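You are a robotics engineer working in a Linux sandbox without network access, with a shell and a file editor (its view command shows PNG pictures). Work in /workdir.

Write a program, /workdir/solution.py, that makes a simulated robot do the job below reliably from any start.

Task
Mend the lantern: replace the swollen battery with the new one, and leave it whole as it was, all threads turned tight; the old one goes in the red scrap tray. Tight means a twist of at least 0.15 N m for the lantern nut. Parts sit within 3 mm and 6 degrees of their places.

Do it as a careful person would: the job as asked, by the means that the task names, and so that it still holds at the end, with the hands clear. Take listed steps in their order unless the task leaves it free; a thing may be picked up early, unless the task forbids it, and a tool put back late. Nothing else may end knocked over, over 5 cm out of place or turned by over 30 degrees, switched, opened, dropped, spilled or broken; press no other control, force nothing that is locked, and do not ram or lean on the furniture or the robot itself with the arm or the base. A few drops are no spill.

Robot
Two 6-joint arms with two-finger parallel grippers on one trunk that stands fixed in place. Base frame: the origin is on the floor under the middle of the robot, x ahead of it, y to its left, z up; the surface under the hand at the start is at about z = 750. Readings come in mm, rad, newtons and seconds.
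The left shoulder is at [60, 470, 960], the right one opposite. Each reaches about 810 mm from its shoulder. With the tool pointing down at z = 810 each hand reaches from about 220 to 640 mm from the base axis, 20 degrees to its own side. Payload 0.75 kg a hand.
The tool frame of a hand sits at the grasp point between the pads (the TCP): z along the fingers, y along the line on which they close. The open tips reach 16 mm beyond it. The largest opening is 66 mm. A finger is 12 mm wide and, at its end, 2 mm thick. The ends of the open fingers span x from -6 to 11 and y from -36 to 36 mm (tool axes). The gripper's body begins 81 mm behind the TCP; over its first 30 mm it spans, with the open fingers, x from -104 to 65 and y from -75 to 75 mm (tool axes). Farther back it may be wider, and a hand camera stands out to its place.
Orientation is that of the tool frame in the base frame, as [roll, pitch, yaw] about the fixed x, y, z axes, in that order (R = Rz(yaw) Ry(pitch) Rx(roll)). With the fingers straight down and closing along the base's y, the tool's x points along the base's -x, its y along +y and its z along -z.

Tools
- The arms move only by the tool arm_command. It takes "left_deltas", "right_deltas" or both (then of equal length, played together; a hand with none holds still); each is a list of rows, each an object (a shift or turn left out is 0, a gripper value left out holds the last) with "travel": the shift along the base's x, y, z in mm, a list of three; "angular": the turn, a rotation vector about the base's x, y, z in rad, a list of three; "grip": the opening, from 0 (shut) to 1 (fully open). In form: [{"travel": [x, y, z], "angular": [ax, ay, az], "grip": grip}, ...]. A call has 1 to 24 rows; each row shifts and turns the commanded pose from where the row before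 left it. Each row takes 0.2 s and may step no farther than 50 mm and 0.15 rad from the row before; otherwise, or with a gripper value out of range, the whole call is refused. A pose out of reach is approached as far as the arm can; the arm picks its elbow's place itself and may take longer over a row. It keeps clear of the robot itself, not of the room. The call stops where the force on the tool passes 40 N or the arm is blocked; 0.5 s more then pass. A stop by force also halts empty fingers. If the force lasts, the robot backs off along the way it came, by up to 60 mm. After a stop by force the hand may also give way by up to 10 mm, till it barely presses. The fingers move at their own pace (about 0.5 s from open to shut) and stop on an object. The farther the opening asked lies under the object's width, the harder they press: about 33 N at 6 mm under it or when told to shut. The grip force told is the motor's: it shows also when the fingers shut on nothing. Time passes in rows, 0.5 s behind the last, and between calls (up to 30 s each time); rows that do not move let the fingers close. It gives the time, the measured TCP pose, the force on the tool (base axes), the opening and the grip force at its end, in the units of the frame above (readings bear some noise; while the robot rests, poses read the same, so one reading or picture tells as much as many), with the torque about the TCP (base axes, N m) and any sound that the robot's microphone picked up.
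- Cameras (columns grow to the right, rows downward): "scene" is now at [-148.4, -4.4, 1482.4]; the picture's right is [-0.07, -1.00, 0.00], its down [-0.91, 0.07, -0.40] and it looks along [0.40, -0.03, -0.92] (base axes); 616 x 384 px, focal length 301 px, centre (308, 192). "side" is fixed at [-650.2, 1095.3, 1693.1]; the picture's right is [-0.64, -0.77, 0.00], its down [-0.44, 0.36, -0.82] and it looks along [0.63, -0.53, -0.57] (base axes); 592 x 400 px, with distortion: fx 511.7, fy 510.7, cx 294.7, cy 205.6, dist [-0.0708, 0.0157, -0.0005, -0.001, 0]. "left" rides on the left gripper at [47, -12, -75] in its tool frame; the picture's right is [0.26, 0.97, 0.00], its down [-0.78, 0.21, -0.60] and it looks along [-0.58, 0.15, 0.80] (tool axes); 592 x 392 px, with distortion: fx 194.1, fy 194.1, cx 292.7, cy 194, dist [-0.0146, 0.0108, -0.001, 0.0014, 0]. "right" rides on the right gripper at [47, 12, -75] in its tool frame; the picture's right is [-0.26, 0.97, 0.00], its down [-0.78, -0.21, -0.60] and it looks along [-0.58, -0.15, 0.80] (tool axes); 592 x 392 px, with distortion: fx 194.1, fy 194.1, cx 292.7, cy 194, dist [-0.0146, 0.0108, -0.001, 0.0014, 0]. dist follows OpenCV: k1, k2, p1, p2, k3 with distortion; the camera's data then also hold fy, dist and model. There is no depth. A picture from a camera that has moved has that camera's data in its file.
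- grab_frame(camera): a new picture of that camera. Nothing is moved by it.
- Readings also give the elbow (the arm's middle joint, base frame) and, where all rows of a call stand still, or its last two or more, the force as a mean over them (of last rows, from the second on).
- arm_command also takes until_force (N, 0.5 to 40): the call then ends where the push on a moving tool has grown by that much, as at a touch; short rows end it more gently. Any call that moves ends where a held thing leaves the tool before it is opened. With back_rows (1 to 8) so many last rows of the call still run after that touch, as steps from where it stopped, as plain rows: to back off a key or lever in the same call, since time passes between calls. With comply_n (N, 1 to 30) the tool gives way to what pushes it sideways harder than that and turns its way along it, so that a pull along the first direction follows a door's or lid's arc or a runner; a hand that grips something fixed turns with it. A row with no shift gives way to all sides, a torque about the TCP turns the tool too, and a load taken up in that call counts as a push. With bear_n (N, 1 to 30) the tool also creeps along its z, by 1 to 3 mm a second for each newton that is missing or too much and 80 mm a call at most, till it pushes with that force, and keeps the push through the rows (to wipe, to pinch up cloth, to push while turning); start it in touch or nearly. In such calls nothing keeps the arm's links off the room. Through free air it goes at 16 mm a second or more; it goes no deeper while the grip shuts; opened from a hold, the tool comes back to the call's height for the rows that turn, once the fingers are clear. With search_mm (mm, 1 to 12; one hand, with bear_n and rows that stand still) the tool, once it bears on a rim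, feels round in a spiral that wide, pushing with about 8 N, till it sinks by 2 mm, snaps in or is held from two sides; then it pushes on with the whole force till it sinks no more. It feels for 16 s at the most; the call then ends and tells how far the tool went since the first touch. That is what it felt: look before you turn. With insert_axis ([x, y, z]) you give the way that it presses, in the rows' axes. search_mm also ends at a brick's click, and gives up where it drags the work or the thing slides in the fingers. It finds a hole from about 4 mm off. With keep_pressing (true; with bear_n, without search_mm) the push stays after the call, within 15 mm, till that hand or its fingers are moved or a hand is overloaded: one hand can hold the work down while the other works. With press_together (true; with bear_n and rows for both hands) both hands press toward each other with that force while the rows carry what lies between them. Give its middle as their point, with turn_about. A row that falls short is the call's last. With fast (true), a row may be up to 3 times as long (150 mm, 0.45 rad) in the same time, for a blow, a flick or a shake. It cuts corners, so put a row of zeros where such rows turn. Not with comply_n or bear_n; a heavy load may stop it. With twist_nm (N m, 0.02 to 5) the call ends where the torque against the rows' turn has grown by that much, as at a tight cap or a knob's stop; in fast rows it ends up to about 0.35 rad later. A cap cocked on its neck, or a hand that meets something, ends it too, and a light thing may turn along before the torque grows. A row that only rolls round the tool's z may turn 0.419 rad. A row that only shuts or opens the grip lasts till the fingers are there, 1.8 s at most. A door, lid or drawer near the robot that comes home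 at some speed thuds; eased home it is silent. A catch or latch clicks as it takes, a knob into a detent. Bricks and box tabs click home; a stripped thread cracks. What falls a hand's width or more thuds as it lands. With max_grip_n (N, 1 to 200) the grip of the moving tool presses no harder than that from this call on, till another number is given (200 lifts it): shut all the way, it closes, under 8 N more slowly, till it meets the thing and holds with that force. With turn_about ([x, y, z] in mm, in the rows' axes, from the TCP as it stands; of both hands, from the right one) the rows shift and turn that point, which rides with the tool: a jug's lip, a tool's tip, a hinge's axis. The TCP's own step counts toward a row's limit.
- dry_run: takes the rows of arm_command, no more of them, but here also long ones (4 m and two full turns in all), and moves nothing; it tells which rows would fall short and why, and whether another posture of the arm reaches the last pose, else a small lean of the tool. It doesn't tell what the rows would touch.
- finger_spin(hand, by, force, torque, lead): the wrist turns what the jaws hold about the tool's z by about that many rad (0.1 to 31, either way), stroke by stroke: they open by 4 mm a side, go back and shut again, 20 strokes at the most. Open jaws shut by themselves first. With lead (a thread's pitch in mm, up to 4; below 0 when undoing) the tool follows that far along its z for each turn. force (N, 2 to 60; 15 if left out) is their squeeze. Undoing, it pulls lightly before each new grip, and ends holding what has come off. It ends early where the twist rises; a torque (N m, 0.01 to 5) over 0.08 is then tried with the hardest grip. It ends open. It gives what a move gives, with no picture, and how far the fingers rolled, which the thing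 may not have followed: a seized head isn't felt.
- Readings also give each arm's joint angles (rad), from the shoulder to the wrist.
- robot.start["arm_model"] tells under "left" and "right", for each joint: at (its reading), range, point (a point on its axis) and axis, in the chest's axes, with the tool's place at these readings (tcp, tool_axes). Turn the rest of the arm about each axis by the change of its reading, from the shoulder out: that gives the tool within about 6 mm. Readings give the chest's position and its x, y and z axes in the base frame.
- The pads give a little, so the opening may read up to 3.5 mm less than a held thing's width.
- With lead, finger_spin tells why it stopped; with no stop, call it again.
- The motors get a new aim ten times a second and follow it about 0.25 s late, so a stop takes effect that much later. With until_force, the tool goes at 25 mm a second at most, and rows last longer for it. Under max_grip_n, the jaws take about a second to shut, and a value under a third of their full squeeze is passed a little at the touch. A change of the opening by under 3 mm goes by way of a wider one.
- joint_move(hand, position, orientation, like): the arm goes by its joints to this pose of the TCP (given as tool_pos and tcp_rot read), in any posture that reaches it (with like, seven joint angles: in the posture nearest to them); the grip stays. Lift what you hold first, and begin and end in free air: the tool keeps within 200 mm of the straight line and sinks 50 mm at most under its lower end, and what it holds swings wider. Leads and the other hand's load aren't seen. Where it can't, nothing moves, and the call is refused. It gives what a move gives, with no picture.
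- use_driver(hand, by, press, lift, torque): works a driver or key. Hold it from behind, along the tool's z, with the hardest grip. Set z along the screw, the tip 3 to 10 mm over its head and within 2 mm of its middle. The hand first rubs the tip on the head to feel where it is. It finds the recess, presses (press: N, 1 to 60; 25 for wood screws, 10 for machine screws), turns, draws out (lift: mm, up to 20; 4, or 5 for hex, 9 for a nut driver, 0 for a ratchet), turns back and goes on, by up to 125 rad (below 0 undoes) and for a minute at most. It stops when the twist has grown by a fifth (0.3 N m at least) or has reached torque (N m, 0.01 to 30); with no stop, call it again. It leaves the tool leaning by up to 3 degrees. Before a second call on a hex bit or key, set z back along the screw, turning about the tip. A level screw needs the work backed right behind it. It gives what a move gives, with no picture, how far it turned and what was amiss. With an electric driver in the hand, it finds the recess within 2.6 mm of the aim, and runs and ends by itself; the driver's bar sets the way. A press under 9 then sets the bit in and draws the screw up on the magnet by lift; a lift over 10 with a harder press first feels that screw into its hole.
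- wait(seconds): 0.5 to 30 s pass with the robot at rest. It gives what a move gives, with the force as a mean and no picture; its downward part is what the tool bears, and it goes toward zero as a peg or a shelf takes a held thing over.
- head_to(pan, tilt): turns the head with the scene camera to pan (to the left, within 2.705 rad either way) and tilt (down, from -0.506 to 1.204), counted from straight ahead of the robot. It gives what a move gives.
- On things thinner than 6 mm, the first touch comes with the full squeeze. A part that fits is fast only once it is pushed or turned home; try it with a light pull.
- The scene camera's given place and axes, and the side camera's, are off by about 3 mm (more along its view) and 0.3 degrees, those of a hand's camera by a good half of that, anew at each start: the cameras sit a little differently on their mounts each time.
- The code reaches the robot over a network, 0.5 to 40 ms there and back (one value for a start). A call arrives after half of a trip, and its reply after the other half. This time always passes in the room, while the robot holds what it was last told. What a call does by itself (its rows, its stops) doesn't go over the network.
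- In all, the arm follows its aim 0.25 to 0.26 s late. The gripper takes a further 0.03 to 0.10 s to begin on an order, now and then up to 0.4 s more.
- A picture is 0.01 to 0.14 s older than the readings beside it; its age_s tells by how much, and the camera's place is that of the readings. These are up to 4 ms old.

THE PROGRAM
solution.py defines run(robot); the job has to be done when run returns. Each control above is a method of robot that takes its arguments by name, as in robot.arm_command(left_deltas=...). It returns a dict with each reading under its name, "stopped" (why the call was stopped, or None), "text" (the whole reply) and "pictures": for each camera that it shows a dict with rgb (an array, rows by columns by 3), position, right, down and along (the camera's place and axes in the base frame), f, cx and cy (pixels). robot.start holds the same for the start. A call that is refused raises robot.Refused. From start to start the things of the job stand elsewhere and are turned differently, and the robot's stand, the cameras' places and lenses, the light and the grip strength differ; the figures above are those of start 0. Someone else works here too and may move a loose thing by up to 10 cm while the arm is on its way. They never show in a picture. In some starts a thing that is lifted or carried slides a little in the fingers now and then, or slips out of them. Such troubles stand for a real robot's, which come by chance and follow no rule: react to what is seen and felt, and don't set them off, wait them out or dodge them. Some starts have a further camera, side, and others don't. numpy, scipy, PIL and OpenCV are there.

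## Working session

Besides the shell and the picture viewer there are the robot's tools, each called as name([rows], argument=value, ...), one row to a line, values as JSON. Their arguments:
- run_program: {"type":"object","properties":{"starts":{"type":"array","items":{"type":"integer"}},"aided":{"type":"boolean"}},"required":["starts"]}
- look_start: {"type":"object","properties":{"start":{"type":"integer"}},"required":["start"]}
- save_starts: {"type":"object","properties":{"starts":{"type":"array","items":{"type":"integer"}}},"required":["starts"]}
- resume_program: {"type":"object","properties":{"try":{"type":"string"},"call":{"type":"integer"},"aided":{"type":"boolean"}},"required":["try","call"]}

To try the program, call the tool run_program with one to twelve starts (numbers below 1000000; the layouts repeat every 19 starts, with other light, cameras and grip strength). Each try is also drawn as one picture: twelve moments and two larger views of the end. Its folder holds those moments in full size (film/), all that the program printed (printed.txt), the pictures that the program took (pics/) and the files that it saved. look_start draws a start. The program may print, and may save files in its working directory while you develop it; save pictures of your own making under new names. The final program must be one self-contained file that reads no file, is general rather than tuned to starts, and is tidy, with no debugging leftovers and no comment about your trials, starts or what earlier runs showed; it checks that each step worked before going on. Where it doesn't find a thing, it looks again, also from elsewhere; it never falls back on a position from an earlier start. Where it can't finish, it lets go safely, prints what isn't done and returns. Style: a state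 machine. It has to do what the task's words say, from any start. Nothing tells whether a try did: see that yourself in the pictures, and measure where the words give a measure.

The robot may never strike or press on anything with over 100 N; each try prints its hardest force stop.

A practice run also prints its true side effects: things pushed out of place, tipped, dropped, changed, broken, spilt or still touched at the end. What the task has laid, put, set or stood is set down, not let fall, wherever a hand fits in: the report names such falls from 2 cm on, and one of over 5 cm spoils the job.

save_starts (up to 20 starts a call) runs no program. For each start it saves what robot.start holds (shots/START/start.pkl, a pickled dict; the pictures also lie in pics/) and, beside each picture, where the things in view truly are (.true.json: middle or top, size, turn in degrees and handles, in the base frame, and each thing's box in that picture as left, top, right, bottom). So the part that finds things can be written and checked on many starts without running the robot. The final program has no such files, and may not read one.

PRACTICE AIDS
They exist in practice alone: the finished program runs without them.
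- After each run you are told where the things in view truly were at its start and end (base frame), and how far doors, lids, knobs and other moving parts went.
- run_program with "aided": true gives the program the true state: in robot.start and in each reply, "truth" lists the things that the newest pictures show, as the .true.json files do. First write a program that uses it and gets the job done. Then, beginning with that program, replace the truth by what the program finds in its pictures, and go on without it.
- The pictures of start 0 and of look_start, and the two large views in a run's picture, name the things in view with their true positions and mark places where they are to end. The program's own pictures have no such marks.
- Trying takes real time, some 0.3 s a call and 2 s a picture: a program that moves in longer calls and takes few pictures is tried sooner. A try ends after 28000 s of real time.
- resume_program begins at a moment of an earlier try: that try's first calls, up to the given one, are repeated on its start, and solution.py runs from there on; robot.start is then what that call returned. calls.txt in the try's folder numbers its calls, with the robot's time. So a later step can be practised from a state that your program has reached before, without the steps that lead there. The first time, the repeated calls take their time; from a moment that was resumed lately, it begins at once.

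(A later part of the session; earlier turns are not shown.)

```bash
cd /workdir/src; cat e_arm* f_plan*
```

```text
# -------------------------------------------------------------------------------------------- arms

JOINTS = [0, 1, 3, 4, 5, 6]    # the moving joints among the seven that are read
FULL_GAP = 66.0
WRIST = 199.7    # from the wrist's middle to the TCP
REACH = 598.0    # from the shoulder to the wrist's middle
BEND = 2.08    # the greatest angle between the forearm and the tool
ROLL = 2.8    # the last joint's range, either way
STILL = dict(travel=[0, 0, 0])
DRIFT = np.array([0.002, 0.002, 0.002, 0.8, 0.8, 0.8])    # what the model of an arm's errors misses


class Setback(Exception):
    """A step did not work out. The job goes on from a fresh look."""


class Doubt(Setback):
    """A setback after which a thing has to be found anew."""

    def __init__(self, thing, message):
        super().__init__(message)
        thing.doubtful = True


class Linkage:
    """An arm's joints, with their estimated errors: the tool's true pose for any readings."""

    def __init__(self, world, start, side):
        model, chest = start['arm_model'][side], np.array(start['chest position'])
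        self.zero, self.points, self.axes = (np.array(model[key], float)[JOINTS] for key in ('at', 'point', 'axis'))
        self.points, self.axes = self.points + chest, unit(self.axes)
        self.home = pose(model['tcp'] + chest, nearest_rotation(np.transpose(model['tool_axes'])))
        self.shoulder, self.angles, self.world = self.points[1], self.zero, world
        self.offsets = world.allot(np.zeros(6))
        T, twists = self.chain(self.unchain(pose((400, 0.2 * self.shoulder[1], 900), DOWN), self.zero))
        slopes = twists[3:] - cross_matrix(T[:3, 3]) @ twists[:3]    # the errors turn the tool more than they shift it
        world.covariance[np.ix_(self.offsets, self.offsets)] = np.linalg.inv(np.eye(6) / 0.06 ** 2
                                                                              + slopes.T @ slopes / 6 ** 2)
        self.stand = world.allot(np.full(3, 3.0))
        self.drift = world.allot(DRIFT)

    def chain(self, angles):
        """The tool's pose at these exact angles, and each joint's twist."""
        T, axes, points = np.eye(4), [], []
        for axis, point, angle in zip(self.axes, self.points, angles - self.zero):
            axes.append(T[:3, :3] @ axis)
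            points.append(apply(T, point))
            R = turn(axis * angle)
            T = T @ pose(point - R @ point, R)
        return T @ self.home, np.hstack([axes, np.cross(points, axes)]).T

    def unchain(self, goal, angles):
        """The exact angles near these that give the pose."""
        for _ in range(25):
            T, twists = self.chain(angles)
            J = np.vstack([twists[:3] * 300, twists[3:] - cross_matrix(T[:3, 3]) @ twists[:3]])
            miss = np.r_[turn_of(goal @ inverse(T)) * 300, goal[:3, 3] - T[:3, 3]]
            if np.abs(miss).max() < 0.02:
                break
            step = np.linalg.solve(J.T @ J + np.eye(6), J.T @ miss)
            angles = angles + step * min(1, 0.2 / np.abs(step).max())
        return angles

    def errors(self):
        state = self.world.state
        return state[self.offsets], state[self.drift] + np.r_[0, 0, 0, state[self.stand]]

    def pose(self):
        offsets, drift = self.errors()
        return nudged(self.chain(self.angles + offsets)[0], drift)

    def solve(self, goal, near):
        """The readings at which the tool is truly at the goal."""
        offsets, drift = self.errors()
        return self.unchain(nudged(goal, -drift), near + offsets) - offsets

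    def jacobian(self):
        T, twists = self.chain(self.angles + self.errors()[0])
        J = np.zeros((6, len(self.world.state)))
        J[:, self.offsets] = twists
        J[3:, self.stand] = np.eye(3)
        J[:, self.drift] = twist_matrix(np.eye(3), T[:3, 3])
        return J

    def loosen(self, spread):
        self.world.covariance[self.offsets, self.offsets] += np.square(spread)

    def tilt(self, by):
        """Takes the tool to be turned by this much more than was thought."""
        angles = self.angles + self.errors()[0]
        goal = nudged(self.chain(angles)[0], np.r_[by, 0, 0, 0])
        self.world.state[self.offsets] += self.unchain(goal, angles) - angles

    def wander(self, distance):
        """Lets the drift fade and grow unknown as the tool moves on."""
        world, kept = self.world, np.exp(-0.03 - distance / 400)
        world.state[self.drift] *= kept
        world.covariance[self.drift, :] *= kept
        world.covariance[:, self.drift] *= kept
        world.covariance[self.drift, self.drift] += (1 - kept ** 2) * DRIFT ** 2


class Arm:
    """Moves one tool to true poses, leading each joint by what its friction makes it lag."""

    def __init__(self, robot, world, side):
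        self.robot, self.side, self.load, self.views = robot, side, None, 0
        self.parked = self.pressing = False
        self.opening = FULL_GAP    # the gap with which the fingers last went round something
        self.tool = Linkage(world, robot.start, side)
        self.learned = np.zeros((2, 6))
        self.take(robot.start)
        self.command = self.last_view = self.reading
        mount = inverse(self.reading) @ Picture(robot.start['pictures'][side]).given
        self.camera = Camera(world, mount, [0.003] * 3 + [2.0] * 3, self.tool)

    def take(self, reply):
        side = self.side
        axes = Rotation.from_euler('xyz', reply[side + '_tcp_rot']).as_matrix()
        self.reading, self.joints = pose(reply[side + '_tool_pos'], axes), reply[side + '_joint angles']
        self.tool.angles = self.tool.unchain(self.reading, np.array(self.joints)[JOINTS])
        self.gap, self.stopped = reply[side + '_finger_gap'], reply.get('stopped')
        self.twist, self.fell_short = reply[side + '_wrist_torque'][2], 'out of reach' in reply.get('text', '')

    def picture(self):
        step = inverse(self.last_view) @ self.reading
        self.tool.wander(np.linalg.norm(step[:3, 3]) + 30 * np.linalg.norm(turn_of(step)))
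        self.last_view, self.views = self.reading, self.views + 1
        return Picture(self.robot.grab_frame(camera=self.side)['pictures'][self.side])

    def pose(self):
        return self.tool.pose()

    def wrist(self, T):
        """From the shoulder to the wrist, with the tool at T."""
        return T[:3, 3] - WRIST * T[:3, 2] - self.tool.shoulder

    def heading(self, T):
        """The bearing of the arm and the roll of its wrist, with the tool at T."""
        x, y, _ = self.wrist(T)
        return np.arctan2(y, x), wrap(yaw_of(T[:3, :3] @ DOWN) - np.arctan2(y, x))

    def forearm(self, T):
        """The forearm's direction, with the tool at T."""
        wrist = self.wrist(T)
        slope = np.arcsin(unit(wrist)[2]) - np.arccos(min(1, np.linalg.norm(wrist) / (REACH + 8)))
        return unit(wrist * [1, 1, 0]) * np.cos(slope) + Z * np.sin(slope)

    def bend(self, T):
        return np.arccos(self.forearm(T) @ T[:3, 2])

    def drawn_in(self, T):
        x, y, z = self.wrist(T)
        return shifted(T, np.array([x, y, 0]) * min(0, np.sqrt(REACH ** 2 - z ** 2) / np.hypot(x, y) - 1))

    def in_reach(self, T):
        """The pose, drawn level towards the shoulder and turned towards the forearm as far as the joints need it."""
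        T = self.drawn_in(T)
        ease = unit(np.cross(T[:3, 2], self.forearm(T))) * max(0, self.bend(T) - BEND)
        return self.drawn_in(pose(T[:3, 3], turn(ease) @ T[:3, :3]))

    def path(self, start, goal, step):
        """Poses along the straight way, easing in and out, with the wrist rolling within its range."""
        yaws = [sum(self.heading(T)) for T in (start, goal)]
        a, b = (np.r_[T[:3, 3], turn_of(turn(-Z * yaw) @ T[:3, :3] @ DOWN), yaw] for T, yaw in zip((start, goal), yaws))
        count = int(max(np.linalg.norm((b - a)[:3]) / step, np.linalg.norm((b - a)[3:]) / 0.13)) + 1
        shares = np.cumsum([0.5] + [1] * (count - 1) + [0.5]) / count if count > 1 else [1]
        return [self.in_reach(pose(v[:3], turn(Z * v[6]) @ turn(v[3:6]) @ DOWN))
                for v in (a + (b - a) * share for share in shares)]

    def lag(self, way):
        """By how much each joint's aim has to lead it, moving this way (-1, 0 or 1)."""
        sag = 8.3e-5 * np.linalg.norm(self.wrist(self.reading)[:2])
        ahead, back = self.learned + [[0.003, 0.002, 0.002, 0.004, 0.007, 0.005],
                                      [-0.003, -0.004 - sag, -0.018, -0.004, -0.007, -0.005]]
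        return (ahead + back) / 2 + way * (ahead - back) / 2

    def send(self, rows):
        """Plays rows. The robot's command stays where a row fell short, or at the measured pose after a stop."""
        self.parked = False
        for k in range(0, len(rows), 24):
            before = self.tool.angles
            self.take(self.robot.arm_command(**{self.side + '_deltas': rows[k:k + 24]}))
            if self.stopped or self.fell_short:
                lag = self.lag(np.sign(self.tool.angles - before))
                self.command = self.reading if self.stopped else self.tool.chain(self.tool.angles + lag)[0]
                break

    def rows_to(self, aim, shift=0.0):
        """The rows that take the command to these joint angles, and on by a shift."""
        goal = shifted(self.tool.chain(aim)[0], shift)
        travel, angular = goal[:3, 3] - self.command[:3, 3], turn_of(goal @ inverse(self.command))
        count = int(max(np.linalg.norm(travel) / 48, np.linalg.norm(angular) / 0.148)) + 1
        self.command, self.pressing = goal, False
        return [dict(travel=(travel / count).tolist(), angular=(angular / count).tolist()) for _ in range(count)]

    def line(self, goal, step=30.0, gap=None, free=True):
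        """Moves straight to a true pose. `free` says that nothing will be touched on the way."""
        angles, rows = self.tool.angles, []
        for T in self.path(self.pose(), goal, step):
            following = self.tool.solve(T, angles)
            way = np.sign(following - angles) * (np.abs(following - angles) > 0.0008)
            angles = np.where(way, following, angles)
            rows += self.rows_to(angles + self.lag(way))
        if gap is not None:
            rows[0]['grip'], self.opening = gap / FULL_GAP, gap
        self.send(rows + [STILL])
        if self.stopped or self.fell_short and not self.is_at(self.in_reach(goal), 15, 15):
            raise Setback(f'the {self.side} arm did not get there: {self.stopped or "out of reach"}')
        if free and not self.fell_short:
            short = np.clip(0.25 * (angles - self.tool.angles), -0.002, 0.002)
            self.learned = np.clip(self.learned + short * [way > 0, way < 0], -0.015, 0.015)

    def is_at(self, goal, level, height=2.0):
        here = self.pose()
        return (apart(here, goal) < level and abs(here[2, 3] - goal[2, 3]) < height
                and angle_between(goal, here) < 0.012 * level)

    def settle(self, goal, level):
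        """Corrects in free air until the tool is this near to the goal, or as near as it gets."""
        for _ in range(6):
            if not self.is_at(self.in_reach(goal), level):
                self.line(goal)

    def bear(self, force=0.0, lean=0.0):
        """Rows that make the tool press down with about this force and lean towards a shift, or rest."""
        lever = np.linalg.norm(self.wrist(self.reading)[:2])
        push = np.array([0, lever / 265e3, 290 / 227e3, 0, 0, 0]) * force
        rows = self.rows_to(self.tool.angles + self.lag(np.array([0, force > 0, 0, 0, 0, 0])) + push, lean)
        self.pressing = force > 0
        return rows

    def roll(self, yaw, rate=0.41):
        """Rows that turn only the wrist's last joint, by this angle about the upward vertical."""
        count = int(abs(yaw) / rate) + 1
        vector = -self.command[:3, 2] * yaw
        self.command = pose(self.command[:3, 3], turn(vector) @ self.command[:3, :3])
        return [dict(angular=(vector / count).tolist()) for _ in range(count)]

    def clamps(self, thing):
        """Whether the fingers stand as far apart as they do on this thing."""
        return any(abs(self.gap - width) < 4 for width in thing.shape.grip.widths)

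    def grip(self, gap):
        self.send([dict(grip=min(1.0, gap / FULL_GAP))])

    def rest_at(self, position):
        """Goes by the joints to a pose nearby that is given outright, so that the command is exactly known."""
        self.take(self.robot.joint_move(hand=self.side, position=list(position), orientation=[np.pi, 0.0, np.pi],
                                        like=list(self.joints)))
        self.command, self.parked = self.reading if self.stopped else pose(position, DOWN), True


# ---------------------------------------------------------------------------------------- planning

# A place for a thing: its pose on what it will rest on (None: the work place), and how far above
# that pose the thing is free of it.
Place = namedtuple('Place', 'local parent rise')
Move = namedtuple('Move', 'arm hold place')
TRUNK = np.mgrid[104:165:20, -450:601:12, 837:838].reshape(3, -1).T    # the robot keeps its hands out of this edge


def first(option):
    return option[0]


def pose_of(place):
    return place.parent.pose() @ place.local if place.parent else place.local


def holds_of(thing):
    """The tool's poses in the frame of a thing that it holds, as (cost, hold) pairs."""
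    grip = thing.shape.grip
    for rank, yaw in enumerate(grip.yaws):
        for lean in (0.8, 1.2, 1.57, 1.95, 2.3) if thing.lies() else grip.leans:
            for slant in {lean, -lean}:
                axes, off = turn(Z * yaw) @ DOWN @ turn(Y * slant), slant - grip.best_lean
                if thing.lies():
                    yield from ((abs(z - 34) / 6, pose(Z * z - 15 * axes[:, 2], axes)) for z in (20, 37, 48))
                else:
                    cost = rank // 2 * bool(thing.shape.period) + max(-3 * off, 10 * off) + 6 * (lean > 0.5)
                    yield cost, pose(Z * grip.height, axes)


def shortfall(value, least, wish):
    """A cost that is 0 from `wish` up, grows to 1 at `least` and is infinite under that."""
    return np.inf if value < least else max(0, (wish - value) / (wish - least)) ** 2


class Planner:
    """Chooses arms, grips, free spots and clear ways."""

    def __init__(self, world, arms):
        self.world, self.arms = world, arms
        self.leaflet = 220.0    # its distance from the board's middle
        self.slack = 0    # by how much the usual margins may be cut
        self.failures = []    # the arms and tool poses with which a grip or a fit has failed

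    def wall(self):
        """Points on a wall that stands in for the leaflet at the board's left end."""
        board = self.world.board.pose()
        points = np.mgrid[0:1, -120:121:15, 0:271:15].reshape(3, -1).T + X * self.leaflet * np.sign(board[1, 0])
        return apply(board, points)

    def obstacles(self, *ignored):
        return np.concatenate([TRUNK, self.wall()] + [thing.points() for thing in self.world.things
                                                      if thing.known and thing not in ignored])

    def judge(self, thing, parent, slack=0, ignored=None):
        """A function for the cost of taking or leaving the thing at a place on this parent, infinite if none."""
        snug, slack = 1 - slack, slack + self.slack
        near = [other for other in parent.family() if other is not thing] if parent else []
        around, beneath = self.obstacles(thing, ignored, *near), [other.points() for other in near]
        gripper, most_lean = gripper_solids(thing.shape.grip.opening), 0.5 if parent is self.world.base else 1.05

        def effort(arm, hold, place):
            T = pose_of(place) @ hold
            cost = (3 * shortfall(REACH - np.linalg.norm(arm.wrist(raised(T, place.rise))), -slack, 30)
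                    + 3 * shortfall(np.linalg.norm(arm.wrist(T)[:2]), 200, 280)
                    + 3 * shortfall(ROLL - abs(arm.heading(T)[1]) + min(0, -0.9 - T[2, 2]), -slack / 25, ROLL)
                    + shortfall(most_lean - np.arccos(min(1, -T[2, 2])), 0, 0.06)
                    + shortfall(apply(T, [(-104, 0, -81), (65, 0, -68)])[:, 2].min() - FLOOR, 15, 40)
                    + 4 * sum(by is arm and apart(T, P) < 15 and angle_between(T, P) < 0.15 for by, P in self.failures)
                    + 2 * shortfall(arm.bend(T), 0.35, 0.55)
                    + 2 * shortfall(BEND - arm.bend(raised(T, max(place.rise, 40))), 0, 0.25))
            if cost < np.inf and beneath:
                cost += 3 * shortfall(room(gripper, T, np.concatenate(beneath)), snug, 9)
            for lift in (0, 40, 80):
                if cost < np.inf:
                    P = arm.in_reach(raised(T, lift))
                    cost += 4 * shortfall(min(room(gripper, P, around),
                                              room(thing.shape.solids, P @ inverse(hold), around) + 3), 4 - slack, 25)
            return cost
        return effort

    def holds(self, thing, places, ignored=None):
        """The ways to hold a thing at one of these places, as (cost, arm, hold), each arm's best first."""
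        effort, options = self.judge(thing, places[0].parent, ignored=ignored), []
        for arm in self.arms:
            found = [(cost + min(effort(arm, hold, place) for place in places), arm, hold)
                     for cost, hold in holds_of(thing)]
            options += sorted((option for option in found if option[0] < np.inf), key=first)[:16]
        return options

    def move(self, thing, holds, places, afterwards, slack):
        """The best way to take a thing by one of these holds to one of these (cost, place) pairs, or None.

        `afterwards(place)` is what a place will cost later on.
        """
        effort = self.judge(thing, places[0][1].parent, slack)
        options = [(taking + leaving + arm.parked, Move(arm, hold, place))
                   for taking, arm, hold in holds for leaving, place in places]
        best, least, tried, later = None, np.inf, 0, {}
        for cost, move in sorted(options, key=first):
            if cost >= least or tried > 400:
                break
            if afterwards and id(move.place) not in later:
                later[id(move.place)] = afterwards(move.place)
            cost += later.get(id(move.place), 0)
            if cost < least:
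                cost += effort(*move)
                tried += cost < np.inf
            if cost < least:
                best, least = move, cost
        return best

    def onward_cost(self, thing, places):
        """A function for the cost of taking the thing on from a spot to one of these places."""
        holds, effort = self.holds(thing, places), self.judge(thing, None)
        return lambda spot: min((cost + effort(arm, hold, spot) for cost, arm, hold in holds), default=np.inf)

    def hindrance(self, thing, other):
        """A function for how much harder it gets to take the other thing, with this one on a spot."""
        holds = sorted(self.holds(other, [Place(other.pose(), None, 20)], thing), key=first)[:4]
        gripper = gripper_solids(other.shape.grip.opening)

        def extra(spot):
            points = apply(spot.local, thing.skin)
            return min([15] + [cost - holds[0][0] + 4 * shortfall(room(gripper, other.pose() @ hold, points), 8, 28)
                               for cost, _, hold in holds])
        return extra if holds and not other.parent else None

    def spots(self, thing, rest=np.eye(4), later=()):
        """Free places on the board, as (cost, place) pairs, that leave room for the things set aside later."""
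        world, board = self.world, self.world.board.pose()
        taken = [apply(inverse(board), other.points())[:, :2] for other in world.things[1:]
                 if other.known and other is not thing and not other.parent]
        grid = np.mgrid[-190:191:10, -90:91:10].reshape(2, -1).T
        places = apply(board, np.column_stack([grid, 0 * grid[:, 0]]))
        far = np.array([np.linalg.norm(places[:, :2] - arm.tool.shoulder[:2], axis=1) for arm in self.arms])
        for item in (*later, thing):
            is_battery, tree, options = item in (world.old, world.new), cKDTree(np.concatenate(taken)), []
            foot = apply(rest, item.skin) if item is thing else item.skin
            foot = foot[ConvexHull(foot[:, :2]).vertices]
            foot = np.concatenate([foot + share * (np.roll(foot, 1, 0) - foot) for share in (0, 0.33, 0.67)])
            reach = np.clip(((far.max(0) if is_battery else far[0]) - 510) / 50, 0, None) ** 2
            for yaw in np.arange(8) * np.pi / 4 if item.shape.period else [0]:
                outline = grid[:, None] + apply(upright((0, 0, 0), yaw), foot)[:, :2]
                gap = np.minimum(tree.query(outline)[0].min(1), tree.query(grid)[0] - 10)
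                rim = ([210, 105] - np.abs(outline)).min((1, 2))
                cost = (8 * np.clip(1 - gap / (70 if item is world.nut else 40), 0, None) ** 2 + reach
                        + 3 * np.clip(1 - rim / 25, 0, None) ** 2 + np.minimum(gap, 100) / 100)
                cost += 4 * np.clip(1 - np.linalg.norm(places[:, :2] - world.base.pose()[:2, 3], axis=1) / 150, 0, None)
                options += [(cost[k], k, yaw, outline[k]) for k in np.flatnonzero((gap > 7) & (rim > 9))]
            options.sort(key=first)
            taken += [option[3] for option in options[:1]]
        return [(cost, Place(upright(places[k], yaw_of(board) + yaw + extra) @ rest, None, 20))
                for cost, k, yaw, _ in options[:3000 if thing.lies() else 500 if thing.shape.period else 50]
                for extra in ([0] if thing.shape.period else np.arange(8) * np.pi / 4)]

    def route(self, arm, goal, gap):
        """The two corners of the lowest clear way to the goal: up, across and down."""
        start, load = arm.pose(), arm.load
        points, gripper = self.obstacles(load), gripper_solids(gap)
        lowest = max(start[2, 3], goal[2, 3], FLOOR + (0 if load or arm.is_at(goal, 30, np.inf) else 190))
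        for height in np.arange(lowest, max(lowest + 1, 1110), 12):
            corners = [arm.in_reach(raised(T, height - T[2, 3])) for T in (start, goal)]
            way = arm.path(*corners, 12)
            if (all(room(gripper, T, points) > 10 for T in way)
                    and (not load or all(room(load.shape.solids, T @ load.local(), points) > 16 for T in way))):
                break
        return corners

    def sweep(self, arm, position, gap):
        """The widest range of yaws through which the tool can roll here, or None."""
        bearing = arm.heading(pose(position, DOWN))[0]
        yaws = bearing + np.linspace(-2.65, 2.65, 54)
        points, gripper = self.obstacles(*self.world.base.family(), self.world.nut), gripper_solids(gap)
        rooms = np.array([room(gripper, pose(position, turn(Z * yaw) @ DOWN), points) for yaw in yaws])
        for margin in (15, 5, -5, -15):
            ends = np.flatnonzero(np.diff(np.r_[0, rooms > margin, 0])).reshape(-1, 2)
            begin, end = max(ends, key=np.ptp, default=(0, 0))
            if end - begin > 20:
                return yaws[begin], yaws[end - 1]
        return None
```

```bash
cd /workdir/src; cat g_hands*
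```

```text
# ---------------------------------------------------------------------------------------- handling

PARKS = dict(left=(300.0, 430.0, 1100.0), right=(300.0, -430.0, 1100.0))
GAZES = ((0.1, 0.95), (0.4, 0.85), (-0.3, 1.05))    # the head's pan and tilt
OVERVIEWS = (('left', 60, 0), ('right', -90, 0), ('left', 110, -1.2), ('right', -150, 1.2), ('left', 0, 1.5),
             ('right', -60, -1.5))    # a hand, its place left of the board's middle and its yaw
SIDESTEPS = ((0, 0, 0), (40, 0, 0), (0, -40, 0), (-35, 15, 0), (30, -30, 30))    # against glare
NEAR = 40.0    # how far above a grip the hand takes its last look
NUDGES = [upright((x, y, 0), yaw) for x, y, yaw in (    # offsets for one try after another at a snug fit
    (0, 0, 0), (0, 0, 0), (1, 0, 0.02), (-1, 0, -0.02), (0, 1, -0.02), (0, -1, 0.02),
    (1.5, 1.5, 0), (-1.5, -1.5, 0), (1.5, -1.5, 0.04), (-1.5, 1.5, -0.04))]


class Hands:
    """Looking, going, taking and putting down, each with its own check."""

    def __init__(self, robot):
        self.robot, self.world = robot, World()
        self.head = Camera(self.world, np.eye(4), [0.005] * 3 + [3, 3, 4])
        self.arms = self.left, self.right = [Arm(robot, self.world, side) for side in PARKS]
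        self.planner = Planner(self.world, self.arms)
        self.seats = {}    # each part's place in the lantern
        self.view = None    # the last picture and its camera

    # Looking

    def study(self, picture, camera, wanted):
        """Updates all that the picture shows and searches it for the wanted things. Returns what was seen."""
        world, seen, self.view = self.world, [], (picture, camera)
        for thing in world.things:
            if not thing.parent and (thing.known or thing in wanted) and (camera.oriented or thing is world.board):
                if world.locate(picture, camera, thing, thing in wanted):
                    seen += thing.family()
                    camera.oriented = True
        return seen

    def look(self, arm, *wanted):
        if arm.load and not arm.clamps(arm.load):
            raise Setback(f'the {arm.load.name} has left the fingers')
        picture, world, held = arm.picture(), self.world, []
        if arm.views <= 3 and arm.gap > FULL_GAP - 2:
            world.fit(picture, arm.camera, lambda: [(arm.tool, Feature(finger_edges(arm.gap), 'light', -1))])
        for hull in finger_hulls(arm.gap):
            picture.cover(apply(inverse(arm.camera.local()), hull))
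        if arm.load:
            arm.load.loosen(arm.load.shape.grip.play / 3)
            held = [arm.load] * world.locate(picture, arm.camera, arm.load)
            for solid in arm.load.shape.solids:
                picture.cover(apply(inverse(arm.camera.pose()) @ arm.load.pose(), solid.skin()))
        return held + self.study(picture, arm.camera, wanted)

    def gaze(self, pan, tilt, *wanted):
        """Looks with the head, with both arms out of its way."""
        for arm in (self.right, self.left):
            self.park(arm)
        self.robot.head_to(pan=pan, tilt=tilt)
        picture = Picture(self.robot.grab_frame(camera='scene')['pictures']['scene'])
        self.head.anchor = picture.given
        if (pan, tilt) == GAZES[0]:
            self.world.note_changes(picture)
        return self.study(picture, self.head, wanted)

    def hover(self, arm, goal, *wanted):
        """Looks from a pose above all things."""
        self.cross(arm, arm.in_reach(goal), FULL_GAP)
        arm.line(arm.in_reach(goal))
        return self.look(arm, *wanted)

    def overview(self, side, left, yaw, *wanted):
        goal = pose(self.world.board.pose()[:3, 3] + (-50, left, 270), turn(Z * yaw) @ DOWN)
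        return self.hover(getattr(self, side), goal, *wanted)

    def orient(self, arm):
        """Shows the board to a hand's camera that has not seen it yet."""
        for view in OVERVIEWS:
            if view[0] == arm.side and not arm.camera.oriented:
                self.overview(*view)
        if not arm.camera.oriented:
            raise Setback(f'the {arm.side} camera does not find the board')

    def look_down(self, point, *wanted):
        """Looks down on a point with the free hand that is best placed for it, from another side at each try."""
        goal = pose((point[0] - 25, min(point[1], self.world.board.pose()[1, 3] + 150), FLOOR + 190), DOWN)
        goal = shifted(goal, SIDESTEPS[self.planner.slack])
        arm = min((arm for arm in self.arms if not arm.load),
                  key=lambda arm: np.linalg.norm(arm.wrist(goal)) + 100 * arm.parked)
        self.orient(arm)
        return self.hover(arm, goal, *wanted)

    def find(self, *things):
        """Looks with the head, then with the hands from several sides, until all these things are seen."""
        looks = [partial(self.gaze, *way) for way in GAZES]
        looks += [partial(self.overview, *view) for view in OVERVIEWS if not getattr(self, view[0]).load]
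        missing = list(things)
        for look in looks:
            if missing and (self.world.board.known or look.func == self.gaze):
                seen = look(*missing)
                for thing in missing:
                    if thing not in seen and thing.has_fallen and thing.hint is not None:
                        seen += self.look_down(thing.hint, thing)
                missing = [thing for thing in missing if thing not in seen]
        if missing:
            raise Setback('not found: ' + ', '.join(thing.name for thing in missing))

    def peer(self, thing, places, spread):
        """Looks down on the lantern and returns the one of these places in it that shows the thing, or None."""
        def score(place):
            world.restore(saved)
            thing.put(place.local, spread, place.parent)
            return world.fit(*self.view, lambda: world.outline(*self.view, [thing]))[0]

        world = self.world
        self.look_down(world.base.pose()[:3, 3])
        saved = world.save()
        best = max(places, key=score)
        if score(best) < (0.5 if thing in world.green else 0.36):
            world.restore(saved)
            return None
        thing.doubtful = False
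        return best

    # Going

    def park(self, arm):
        if not arm.parked:
            here, goal = arm.pose(), pose(PARKS[arm.side], DOWN)
            arm.line(raised(here, max(0, goal[2, 3] - here[2, 3])))
            arm.line(goal, 40)
            arm.rest_at(PARKS[arm.side])

    def cross(self, arm, goal, gap=None):
        """Goes up and across until it is over the goal, with the other arm out of the way."""
        self.park(self.left if arm is self.right else self.right)
        up, over = self.planner.route(arm, goal, gap or arm.gap)
        if up[2, 3] > arm.pose()[2, 3] + 3:
            arm.line(raised(arm.pose(), up[2, 3] - arm.pose()[2, 3]), 20, free=False)
        arm.line(over, gap=gap)

    def follow(self, arm, goal, needed=None):
        """Looks again and returns the goal, unless a needed thing is gone or the goal has changed too much."""
        before = goal()
        if needed not in self.look(arm) + [None]:
            raise Doubt(needed.parent or needed, f'the {needed.name} is not where it was')
        if apart(before, goal()) > 18 or angle_between(before, goal()) > 0.35:
            raise Setback('the goal has moved')
        return goal()

    def travel(self, arm, goal, gap=None):
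        """Crosses over to the goal and comes down to it, unless something in view is no longer in its place."""
        self.cross(arm, goal(), gap)
        if not arm.is_at(goal(), 8, 15):
            aim = self.follow(arm, goal)
            for thing in self.world.things[1:]:
                if thing.doubtful:
                    raise Setback(f'the {thing.name} has moved')
            arm.line(aim)

    def align(self, arm, goal, needed, level):
        """Looks and corrects until the tool is this near to the goal."""
        for _ in range(4):
            aim = self.follow(arm, goal, needed)
            was_near = arm.is_at(arm.in_reach(aim), 4 * level, 6)
            arm.settle(aim, level)
            if was_near:
                return

    def lower(self, arm, goal, start, end, give=4):
        """Goes down in stages, to the end or until it lags by `give`. Returns its height over the goal."""
        for lift in np.linspace(start, end, int(abs(start - end) / 6) + 2)[1:]:
            arm.line(raised(goal, lift), 4, free=False)
            height = arm.pose()[2, 3] - goal[2, 3]
            if height > lift + give:
                break
        return height

    # Taking and putting down

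    def holder(self, thing):
        return next((arm for arm in self.arms if arm.load is thing), None)

    def place_of(self, thing):
        return Place(thing.local(), thing.parent, self.seats[thing].rise if thing.parent is self.world.base else 20)

    def reach_round(self, arm, thing, hold):
        """Brings the open fingers round a thing."""
        def goal(lift=0.0):
            return raised(thing.pose() @ hold, lift)

        self.orient(arm)
        self.travel(arm, lambda: goal(NEAR), thing.shape.grip.opening)
        self.align(arm, lambda: goal(NEAR), thing, 1.5)
        arm.line(goal(22), 10)
        if self.lower(arm, goal(), 22, 0, 8) > 8:
            self.planner.failures.append((arm, goal()))
            raise Doubt(thing, f'the fingers were held up over the {thing.name}')
        self.align(arm, goal, thing, 1.0)

    def close_on(self, arm, thing):
        arm.grip(0)
        if not arm.clamps(thing):
            self.planner.failures.append((arm, arm.pose()))
            raise Doubt(thing, f'the fingers closed to {arm.gap} mm on the {thing.name}')
        if thing.parent:
            thing.parent.loosen(SLIDING / 3)

    def take(self, arm, thing, hold):
        """Grips a thing and lifts it clear. If it slides in the fingers, it is put back."""
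        self.reach_round(arm, thing, hold)
        self.close_on(arm, thing)
        place = self.place_of(thing)
        thing.hand_over(arm.tool, thing.shape.grip.play)
        arm.load, gripped = thing, thing.local()
        arm.line(raised(arm.pose(), place.rise), 8, free=False)
        if place.parent:
            place.parent.loosen(SLIDING / 2)
        if thing not in self.look(arm):
            raise Setback(f'the {thing.name} is not well in hand')
        if (arm.pose() @ gripped - thing.pose())[2, 3] > 6:
            self.put_down(arm, place)
            raise Setback(f'the {thing.name} slid in the fingers')

    def seat(self, arm, place, depth=10):
        """Lowers the load to its place, and tries anew where it is held up. Tells whether it got there."""
        def goal(lift, nudge=np.eye(4)):
            return raised(pose_of(place) @ nudge, lift) @ inverse(thing.local())

        def height():
            return (thing.pose() - pose_of(place))[2, 3]

        thing, level = arm.load, 0.6 if place.parent is self.world.base else 2.5
        if apart(thing.pose(), pose_of(place)) > 4:
            self.travel(arm, lambda: goal(place.rise))
        for nudge in NUDGES:
            if height() > place.rise - 7:
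                lift = place.rise
                self.align(arm, lambda: goal(lift, nudge), place.parent, level)
            else:    # part of the way in, where each further sideways move would drag the lantern along
                lift = height()
                arm.line(goal(lift, nudge), free=False)
            if self.planner.judge(thing, place.parent, slack=6)(arm, inverse(thing.local()), place) == np.inf:
                raise Setback(f'the place for the {thing.name} is no longer free')
            self.lower(arm, goal(0, nudge), lift, -depth)
            if place.parent:
                place.parent.loosen(SLIDING / 3)
            self.look(arm)
            if height() < 2:
                return True
            arm.line(raised(arm.pose(), 6), 4, free=False)
        self.planner.failures.append((arm, goal(0)))
        return False

    def let_go(self, arm, place):
        thing, here = arm.load, arm.load.pose()
        arm.send(arm.bear())
        arm.grip(thing.shape.grip.opening)
        arm.load = None
        if place.parent is self.world.base:
            thing.put(place.local, SEATED * 3, place.parent)
        else:
            there = pose_of(place)
            here = pose((*here[:2, 3], there[2, 3]), turn(Z * yaw_of(here @ inverse(there))) @ there[:3, :3])
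            thing.put(inverse(place.parent.pose()) @ here if place.parent else here, SLIDING / 2, place.parent)

    def put_down(self, arm, place):
        """Leaves the load at its place, if it goes there. Tells whether it did."""
        thing = arm.load
        if not self.seat(arm, place):
            return False
        self.let_go(arm, place)
        arm.line(raised(arm.pose(), NEAR), 10, free=False)
        if thing not in self.look(arm):
            raise Doubt(thing.parent or thing, f'the {thing.name} is not where it was put')
        return True

    def carry(self, thing, places, afterwards=None):
        """Takes a thing to one of the places that `places()` offers. Tells whether it got there."""
        def plan(holds, slack):
            options = places()
            return options and self.planner.move(thing, holds, options, afterwards, slack)

        arm = self.holder(thing)
        if not arm:
            move = plan(self.planner.holds(thing, [self.place_of(thing)]), 0)
            if not move:
                return False
            arm = move.arm
            self.take(arm, thing, move.hold)
        move = plan([(0, arm, inverse(thing.local()))], 3)
        return bool(move) and self.put_down(arm, move.place)

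    def set_aside(self, thing, later=(), afterwards=None):
        """Puts a thing on a free spot of the board, leaving room for the later ones if it can."""
        afterwards = afterwards or self.planner.hindrance(thing, self.world.new)
        for spared in (later, ()):
            if self.carry(thing, lambda: self.planner.spots(thing, thing.rest(), spared), afterwards):
                return
        message = f'no arm can bring the {thing.name} to a free spot'
        raise Setback(message) if thing.parent else Doubt(thing, message)

    def make_room(self, thing):
        """Moves a part away that keeps the fingers from a thing."""
        world, here = self.world, [self.place_of(thing)]
        if not self.holder(thing) and not self.planner.holds(thing, here):
            for other in (world.nut, world.globe, world.deck, world.new):
                if other is not thing and not other.parent and self.planner.holds(thing, here, other):
                    return self.set_aside(other, afterwards=self.planner.hindrance(other, thing))

    def deliver(self, thing, places):
        """Takes a thing to one of these places, by way of a spot on the board where one grip can't do it."""
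        self.make_room(thing)
        for _ in range(3):
            if self.carry(thing, lambda: places):
                return
            self.set_aside(thing, afterwards=self.planner.onward_cost(thing, [place for _, place in places[:16]]))
        raise Setback(f'no arm can bring the {thing.name} to its place')
```

```bash
cd /workdir/src; cat h_job*
```

```text
# ----------------------------------------------------------------------------------------- the job

PITCH = 1.0
THREAD = 6.3    # the turns that the tight nut is on the rod by
TWIST = 0.2    # N m over the wrist's idle reading, to be safely above the 0.15 that count as tight
NUT_SEAT = 142.0    # the height of the tight nut's foot on the base
OVER_CAP = 24.0    # the TCP's least height over that, so that the fingertips don't rub on the globe's cap
SWING_GAP = 56.0    # the fingers' gap while they swing back round the nut
TUMBLES = [upright((0, 0, z), yaw) for z, yaw in ((0, 0), (8, 0), (4, 0.3), (4, -0.3))]    # a part back on its seat
TRIES = 8    # for each state


class Job(Hands):
    """The state machine. Each state checks its own result and returns the next one."""

    def __init__(self, robot):
        super().__init__(robot)
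        world = self.world
        for thing, height in ((world.deck, RIM), (world.globe, 74.0), (world.nut, NUT_SEAT)):
            self.seats[thing] = Place(upright(Z * height), world.base, ROD_TIP + 7 - height)
            thing.put(upright(Z * height), SEATED, world.base)
        self.state, self.tries = self.survey, Counter()
        self.thread = THREAD    # the turns that the nut is on the rod by
        self.idle_twists = [0.0]    # the wrist's readings while the nut ran on freely
        self.firm_twists = []    # the twists that the nut has withstood
        self.first_yaw = 0.0    # the lantern's
        self.creep = np.zeros(3)    # how far the turning has dragged the lantern
        self.offset = np.zeros(3)    # how far it has been set from its place on purpose

    def run(self):
        shaken = False
        while self.state:
            name = self.state.__name__
            if self.tries[name] == TRIES:
                return self.give_up()
            self.planner.slack = min(self.tries[name], 4)
            self.tries[name] += 1
            try:
                if shaken:
                    self.recover()
                self.state, shaken = self.state(), False
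            except (Setback, self.robot.Refused) as setback:
                print(f'{name}: {setback}')
                shaken = True
        print('The lantern is mended.')

    # States

    def survey(self):
        world = self.world
        self.find(world.board, world.tray, world.base)
        self.gaze(*GAZES[1])
        self.planner.leaflet = world.find_leaflet(*self.view)
        if world.new not in self.overview(*OVERVIEWS[0], world.base, world.new):
            self.find(world.new)
        self.first_yaw = yaw_of(world.base.pose())
        return self.gain_room

    def gain_room(self):
        """Shifts the lantern if it stands at the end of the arms' reach or close to the leaflet."""
        def margin(shift):
            to_leaflet = np.linalg.norm(wall - shifted(world.base.pose(), shift)[:3, 3], axis=1).min()
            return min(self.spare_reach(arm, shift) - 12, to_leaflet - 112)

        world, arm, wall = self.world, self.nearer_arm(), self.planner.wall()
        if margin(0.0) < 0 and self.tries['gain_room'] < 5:
            for shift in sorted(np.mgrid[-90:91:5, -90:91:5, 0:1].reshape(3, -1).T, key=np.linalg.norm):
                T = shifted(world.base.pose(), shift)
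                if (margin(shift) > 16 and world.has_room(world.base, T, 20)
                        and world.on_board(apply(T, world.base.skin), 10).all()):
                    self.shift_lantern(shift, 0.0)
                    return self.gain_room
        return self.unscrew_nut

    def unscrew_nut(self):
        world = self.world
        if world.nut.parent is world.base:
            arm, low, high = self.wrench()
            while not arm.load:
                if self.thread < -4:
                    raise Setback('the nut does not come off')
                self.grip_nut(arm, low)
                self.turn_nut(arm, high - low, 10)
                if self.thread < 1.3:
                    self.pull_nut(arm)
        self.take_off(world.nut, world.old, world.deck, world.globe)
        return self.remove_globe

    def remove_globe(self):
        self.take_off(self.world.globe, self.world.old, self.world.deck)
        return self.remove_deck

    def remove_deck(self):
        self.take_off(self.world.deck, self.world.old)
        return self.fit_new_battery if self.world.old.known else self.find_old_battery

    def find_old_battery(self):
        """Notes how the old battery stands in the base, which is how the new one has to stand."""
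        world = self.world
        seat = self.peer(world.old, [Place(upright((x, 0, 5), yaw), world.base, LIP + 3)
                                     for x in (-27, 27) for yaw in (0, np.pi)], 3 * SEATED)
        if not seat:
            raise Setback('the old battery is not to be seen')
        self.seats[world.old] = self.seats[world.new] = seat
        return self.scrap_old_battery

    def scrap_old_battery(self):
        world = self.world
        if world.old.parent is not world.tray:
            rest = world.old.rest()
            self.deliver(world.old, [(np.hypot(x, y) / 20, Place(upright((x, y, 4), yaw) @ rest, world.tray, 40))
                                     for x in (0, -18, 18) for y in (0, -18, 18) for yaw in ALL_ROUND])
        return self.inspect if world.new.parent is world.base else self.fit_new_battery

    def fit_new_battery(self):
        new = self.world.new
        if new.lies():
            self.deliver(new, self.planner.spots(new))
        self.put_on(new)
        return self.fit_deck

    def fit_deck(self):
        self.put_on(self.world.deck)
        return self.fit_globe

    def fit_globe(self):
        self.put_on(self.world.globe)
        return self.start_nut

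    def start_nut(self):
        """Sets the nut on the rod's tip and gives it a first turn. A light pull tells whether it has caught."""
        arm, low, high = self.wrench()
        for nudge in NUDGES[:6]:
            if self.world.nut.parent is self.world.base:
                self.grip_nut(arm, high)
            else:
                self.fetch_nut(arm)
                self.perch_nut(arm, high, nudge)
            self.idle_twists, self.firm_twists = [self.turn_nut(arm, low - high, 4)], []
            self.pull_nut(arm)
            if not arm.load:
                return self.screw_nut
        self.set_aside(self.world.nut)
        raise Setback('the nut does not catch the thread')

    def screw_nut(self):
        """Runs the nut down in long strokes until it is about to bear."""
        if self.world.nut.parent is not self.world.base:
            return self.start_nut
        arm, low, high = self.wrench()
        while self.thread < THREAD - 1.8:
            self.grip_nut(arm, high)
            twist = self.turn_nut(arm, low - high, 10)
            if twist > np.median(self.idle_twists) + 0.15:
                break
            self.idle_twists.append(twist)
        return self.tighten_nut

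    def tighten_nut(self):
        """Turns on until the twist shows in several grips, the last among them. After an early jam it starts over."""
        if self.world.nut.parent is not self.world.base:
            return self.start_nut
        arm, low, high = self.wrench()
        while len(self.firm_twists) < (2 if self.thread > THREAD else 3):
            if self.thread > THREAD + 3:
                return self.start_nut
            self.grip_nut(arm, high)
            twist = self.inch_nut(arm, high - low)
            self.firm_twists = self.firm_twists + [twist] if twist >= TWIST else self.firm_twists[1:]
        print(f'The nut is on by {self.thread:.1f} turns and tight with {np.mean(self.firm_twists):.2f} N m.')
        return self.inspect if self.thread > THREAD - 1.5 else self.unscrew_nut

    def set_back(self):
        self.shift_lantern(-self.offset, self.lost_yaw())
        return self.inspect

    def inspect(self):
        """Takes the hands away and makes sure that the lantern stands and the old battery lies in the tray."""
        world = self.world
        self.withdraw()
        self.find(world.base)
        if (abs(self.lost_yaw()) > 0.25 or np.linalg.norm(self.offset) > 12) and self.tries['set_back'] < 3:
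            return self.set_back
        self.find(world.tray)
        if world.old.parent is not world.tray:
            return self.scrap_old_battery
        if not world.fills_tray(*self.view):
            raise Doubt(world.old, 'the scrap tray looks empty')
        return None

    # Parts

    def take_off(self, thing, *later):
        if thing.parent:
            self.set_aside(thing, later)

    def put_on(self, thing):
        """Brings a part to its seat. A round one may sit at another yaw if it must."""
        seat = self.seats[thing]
        self.deliver(thing, [(5 * bool(yaw), seat._replace(local=seat.local @ upright((0, 0, 0), yaw)))
                             for yaw in ([0] if thing.shape.period else ALL_ROUND)])

    def lost_yaw(self):
        """By how much the lantern has to be turned to stand as it did."""
        return wrap(2 * (self.first_yaw - yaw_of(self.world.base.pose()))) / 2

    def shift_lantern(self, shift, angle):
        """Lifts the closed lantern a little by its nut, and shifts and turns it. The tool leans for more reach."""
        base, arm = self.world.base, self.nearer_arm()
        lean = np.clip((25 - min(self.spare_reach(arm), self.spare_reach(arm, shift))) / 180, 0, 0.45)
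        self.grip_nut(arm, arm.heading(pose(base.pose()[:3, 3], DOWN))[0] - angle / 2, lean)
        start, stand = arm.pose(), base.pose()
        goal = shifted(stand, shift) @ upright((0, 0, 0), angle)
        end = goal @ inverse(stand) @ start
        for T in (start, end):
            arm.line(raised(T, 12), 4, free=False)
        self.lower(arm, end, 12, -2)
        base.put(goal, 2 * SLIDING)
        self.withdraw()
        self.find(base)
        self.offset += (base.pose() - stand)[:3, 3]

    # The nut

    def over_rod(self):
        """The tool's highest pose while it works the nut."""
        return pose(self.world.base.pose()[:3, 3] + Z * (ROD_TIP + NUT.grip.height + 3), DOWN)

    def spare_reach(self, arm, shift=0.0):
        return REACH - np.linalg.norm(arm.wrist(shifted(self.over_rod(), shift)))

    def nearer_arm(self):
        return max(self.arms, key=self.spare_reach)

    def wrench(self):
        """The arm that can turn the nut, and the yaws between which it can."""
        arm = self.nearer_arm()
        sweep = self.planner.sweep(arm, self.over_rod()[:3, 3] - Z * 10, SWING_GAP)
        if self.spare_reach(arm) < -3 - self.planner.slack or not sweep:
            raise Setback('no arm can turn the nut')
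        return arm, *sweep

    def fetch_nut(self, arm):
        """Gets the loose nut into this hand. The other one brings it within reach if need be."""
        def holds():
            return [hold for _, by, hold in self.planner.holds(nut, [self.place_of(nut)]) if by is arm]

        def reach(spot):
            return shortfall(REACH - np.linalg.norm(arm.wrist(spot.local @ pose(Z * NUT.grip.height, DOWN))), 10, 50)

        nut = self.world.nut
        if arm.load is not nut:
            if self.holder(nut) or not holds():
                self.set_aside(nut, afterwards=reach)
            if not holds():
                raise Doubt(nut, 'the nut is out of reach')
            self.take(arm, nut, holds()[0])

    def perch_nut(self, arm, yaw, nudge):
        """Rests the held nut on the middle of the rod's tip, with the tool at this yaw."""
        nut, base = self.world.nut, self.world.base
        yaw = yaw_of(pose(axes=turn(Z * yaw) @ DOWN) @ nut.local()) - yaw_of(base.pose())
        place = Place(upright(nudge[:3, 3] + Z * (ROD_TIP - 0.7), yaw), base, 8)
        for _ in range(4):
            if not self.seat(arm, place, 4):
                raise Setback('the nut does not come down on the rod')
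            if apart(nut.pose(), pose_of(place)) < 1.2:
                break
            arm.line(raised(arm.pose(), place.rise), 4, free=False)
        else:
            self.seat(arm, place, 4)
        arm.load, self.thread = None, 0.0
        nut.put(upright(Z * (ROD_TIP - 0.7), yaw), SEATED * 2, base)

    def grip_nut(self, arm, yaw, lean=0.0):
        """Takes a fresh grip on the nut, with the tool at this yaw and lean."""
        def goal():
            height = max(NUT.grip.height, NUT_SEAT + OVER_CAP - nut.local()[2, 3])
            return pose(nut.pose()[:3, 3] + Z * height, turn(Z * yaw) @ DOWN @ turn(Y * -lean))

        nut, base = self.world.nut, self.world.base
        if arm.clamps(nut) and apart(arm.pose(), goal()) < 20:
            stand = base.pose()
            arm.send(arm.bear())
            arm.grip(SWING_GAP)
            arm.line(raised(arm.pose(), 3), free=False)
            arm.send(arm.roll(yaw - sum(arm.heading(arm.pose()))) + [STILL] * 3)
            self.align(arm, goal, nut, 1.0)
            self.creep += (base.pose() - stand)[:3, 3]
        else:
            self.reach_round(arm, nut, inverse(nut.pose()) @ goal())
        self.close_on(arm, nut)

    def turn_nut(self, arm, angle, force):
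        """Turns the gripped nut and returns the twist. Pressing on it keeps the lantern from turning along."""
        nut, before = self.world.nut, arm.tool.angles[5]
        press = [] if arm.pressing else arm.bear(force, np.clip(-self.creep / 4, -4, 4)) + [STILL]
        arm.send(press + arm.roll(angle, 0.41 if abs(angle) > 1 else 0.15) + [STILL] * 3)
        turns = np.copysign(arm.tool.angles[5] - before, angle) / (2 * np.pi)
        self.thread -= turns
        nut.put(raised(nut.local(), PITCH * turns), SEATED * [1, 1, 0, 1, 1, 2], nut.parent)
        self.world.base.loosen(SLIDING / 3 * abs(turns))
        if arm.stopped or not arm.clamps(nut):
            raise Setback(f'the turn failed: {arm.stopped or "the nut has left the fingers"}')
        return arm.twist

    def inch_nut(self, arm, angle):
        """Turns the gripped nut on in short steps and returns the twist.

        It ends when the nut is tight, when the fingers roll off it or slide down it, or when the angle is used up.
        """
        start, gap, twists = arm.pose(), arm.gap, [0.0]
        while np.mean(twists[-2:]) < TWIST:
            is_bearing = self.firm_twists or max(twists[-2:]) > 0.08 or self.thread > THREAD - 0.4
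            step = min(angle, 0.25 if is_bearing else 0.6)
            twists.append(self.turn_nut(arm, -step, 14) - np.median(self.idle_twists))
            angle -= step
            if angle < 0.2 or apart(arm.pose(), start) > 4 or (start - arm.pose())[2, 3] > 5.5 or arm.gap < gap - 1.3:
                return max(twists[-3:])
        return np.mean(twists[-2:])

    def pull_nut(self, arm):
        """Lifts the gripped nut a little. It is in hand if it is seen to leave the rod; else it is set down again."""
        nut, base = self.world.nut, self.world.base
        arm.send(arm.bear())
        start, seat, stand = arm.pose(), nut.local(), base.pose()
        arm.line(raised(start, 14), 4, free=False)
        if not arm.clamps(nut):
            raise Setback('the nut has left the fingers')
        risen = arm.pose()[2, 3] - start[2, 3]
        nut.put(inverse(start) @ stand @ seat, NUT.grip.play / 2, arm.tool)
        arm.load = nut
        base.put(raised(stand, risen / 2), [0.02, 0.02, 0.03, 1.5, 1.5, 5])
        seen = self.look(arm)
        is_off = nut in seen and base in seen and (nut.pose() - base.pose() @ seat)[2, 3] > 0.6 * risen
        base.put(stand, SLIDING / 2)
        if not is_off:
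            arm.load = None
            nut.put(seat, SEATED * 2, base)
            self.lower(arm, start, risen, -2)

    # Setbacks

    def is_over_seat(self, thing):
        return thing in self.seats and apart(thing.pose(), pose_of(self.seats[thing])) < 25

    def withdraw(self):
        """Finds out what the hands still hold. Empty ones open and go straight up."""
        for arm in self.arms:
            if arm.load and not arm.clamps(arm.load):
                thing, arm.load = arm.load, None
                thing.lose()
                if self.is_over_seat(thing):
                    thing.put(self.seats[thing].local, ASKEW, self.world.base)
            if not arm.parked and not arm.load:
                arm.send(arm.bear())
                arm.grip(max(arm.gap, arm.opening))
                arm.line(raised(arm.pose(), max(0, FLOOR + 200 - arm.pose()[2, 3])), 15, free=False)

    def recover(self):
        """Frees the hands, takes a fresh look at everything and searches for what has gone astray."""
        things = self.world.things
        self.withdraw()
        self.gaze(*GAZES[0])
        self.find(*[thing for thing in things if thing.doubtful and not thing.shape.grip])
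        for thing in things:
            if thing.doubtful and thing.shape.grip and not self.holder(thing):
                self.retrieve(thing)

    def retrieve(self, thing):
        """Finds a part again: in the lantern or the tray if it was last there, else standing free."""
        world = self.world
        if self.is_over_seat(thing):
            seat = self.place_of(thing) if thing.parent else self.seats[thing]
            if self.peer(thing, [seat._replace(local=seat.local @ nudge) for nudge in TUMBLES], ASKEW):
                return
        if thing is world.old:
            self.find(world.tray)
            if world.fills_tray(*self.view):
                thing.put(upright(Z * 4), 3 * SLIDING, world.tray)
                thing.doubtful = False
                return
        thing.lose()
        self.find(thing)
        world.locate(*self.view, thing)

    def give_up(self):
        """Sets down what is held, on a free spot or else right where it is, and takes the hands away."""
        print(f'Not done: {self.state.__name__.replace("_", " ")}, and all that follows it.')
        for thing in self.world.things:
            thing.doubtful = False
        for arm in self.arms:
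            with suppress(Setback, self.robot.Refused):
                if arm.load and arm.clamps(arm.load):
                    self.set_aside(arm.load)
            with suppress(Setback, self.robot.Refused):
                if arm.load and arm.clamps(arm.load):
                    height = arm.load.pose()[2, 3] - TABLE
                    self.lower(arm, raised(arm.pose(), -height), height, -10)
            arm.load = None
        with suppress(Setback, self.robot.Refused):
            self.withdraw()
            for arm in self.arms:
                self.park(arm)


def run(robot):
    Job(robot).run()
```

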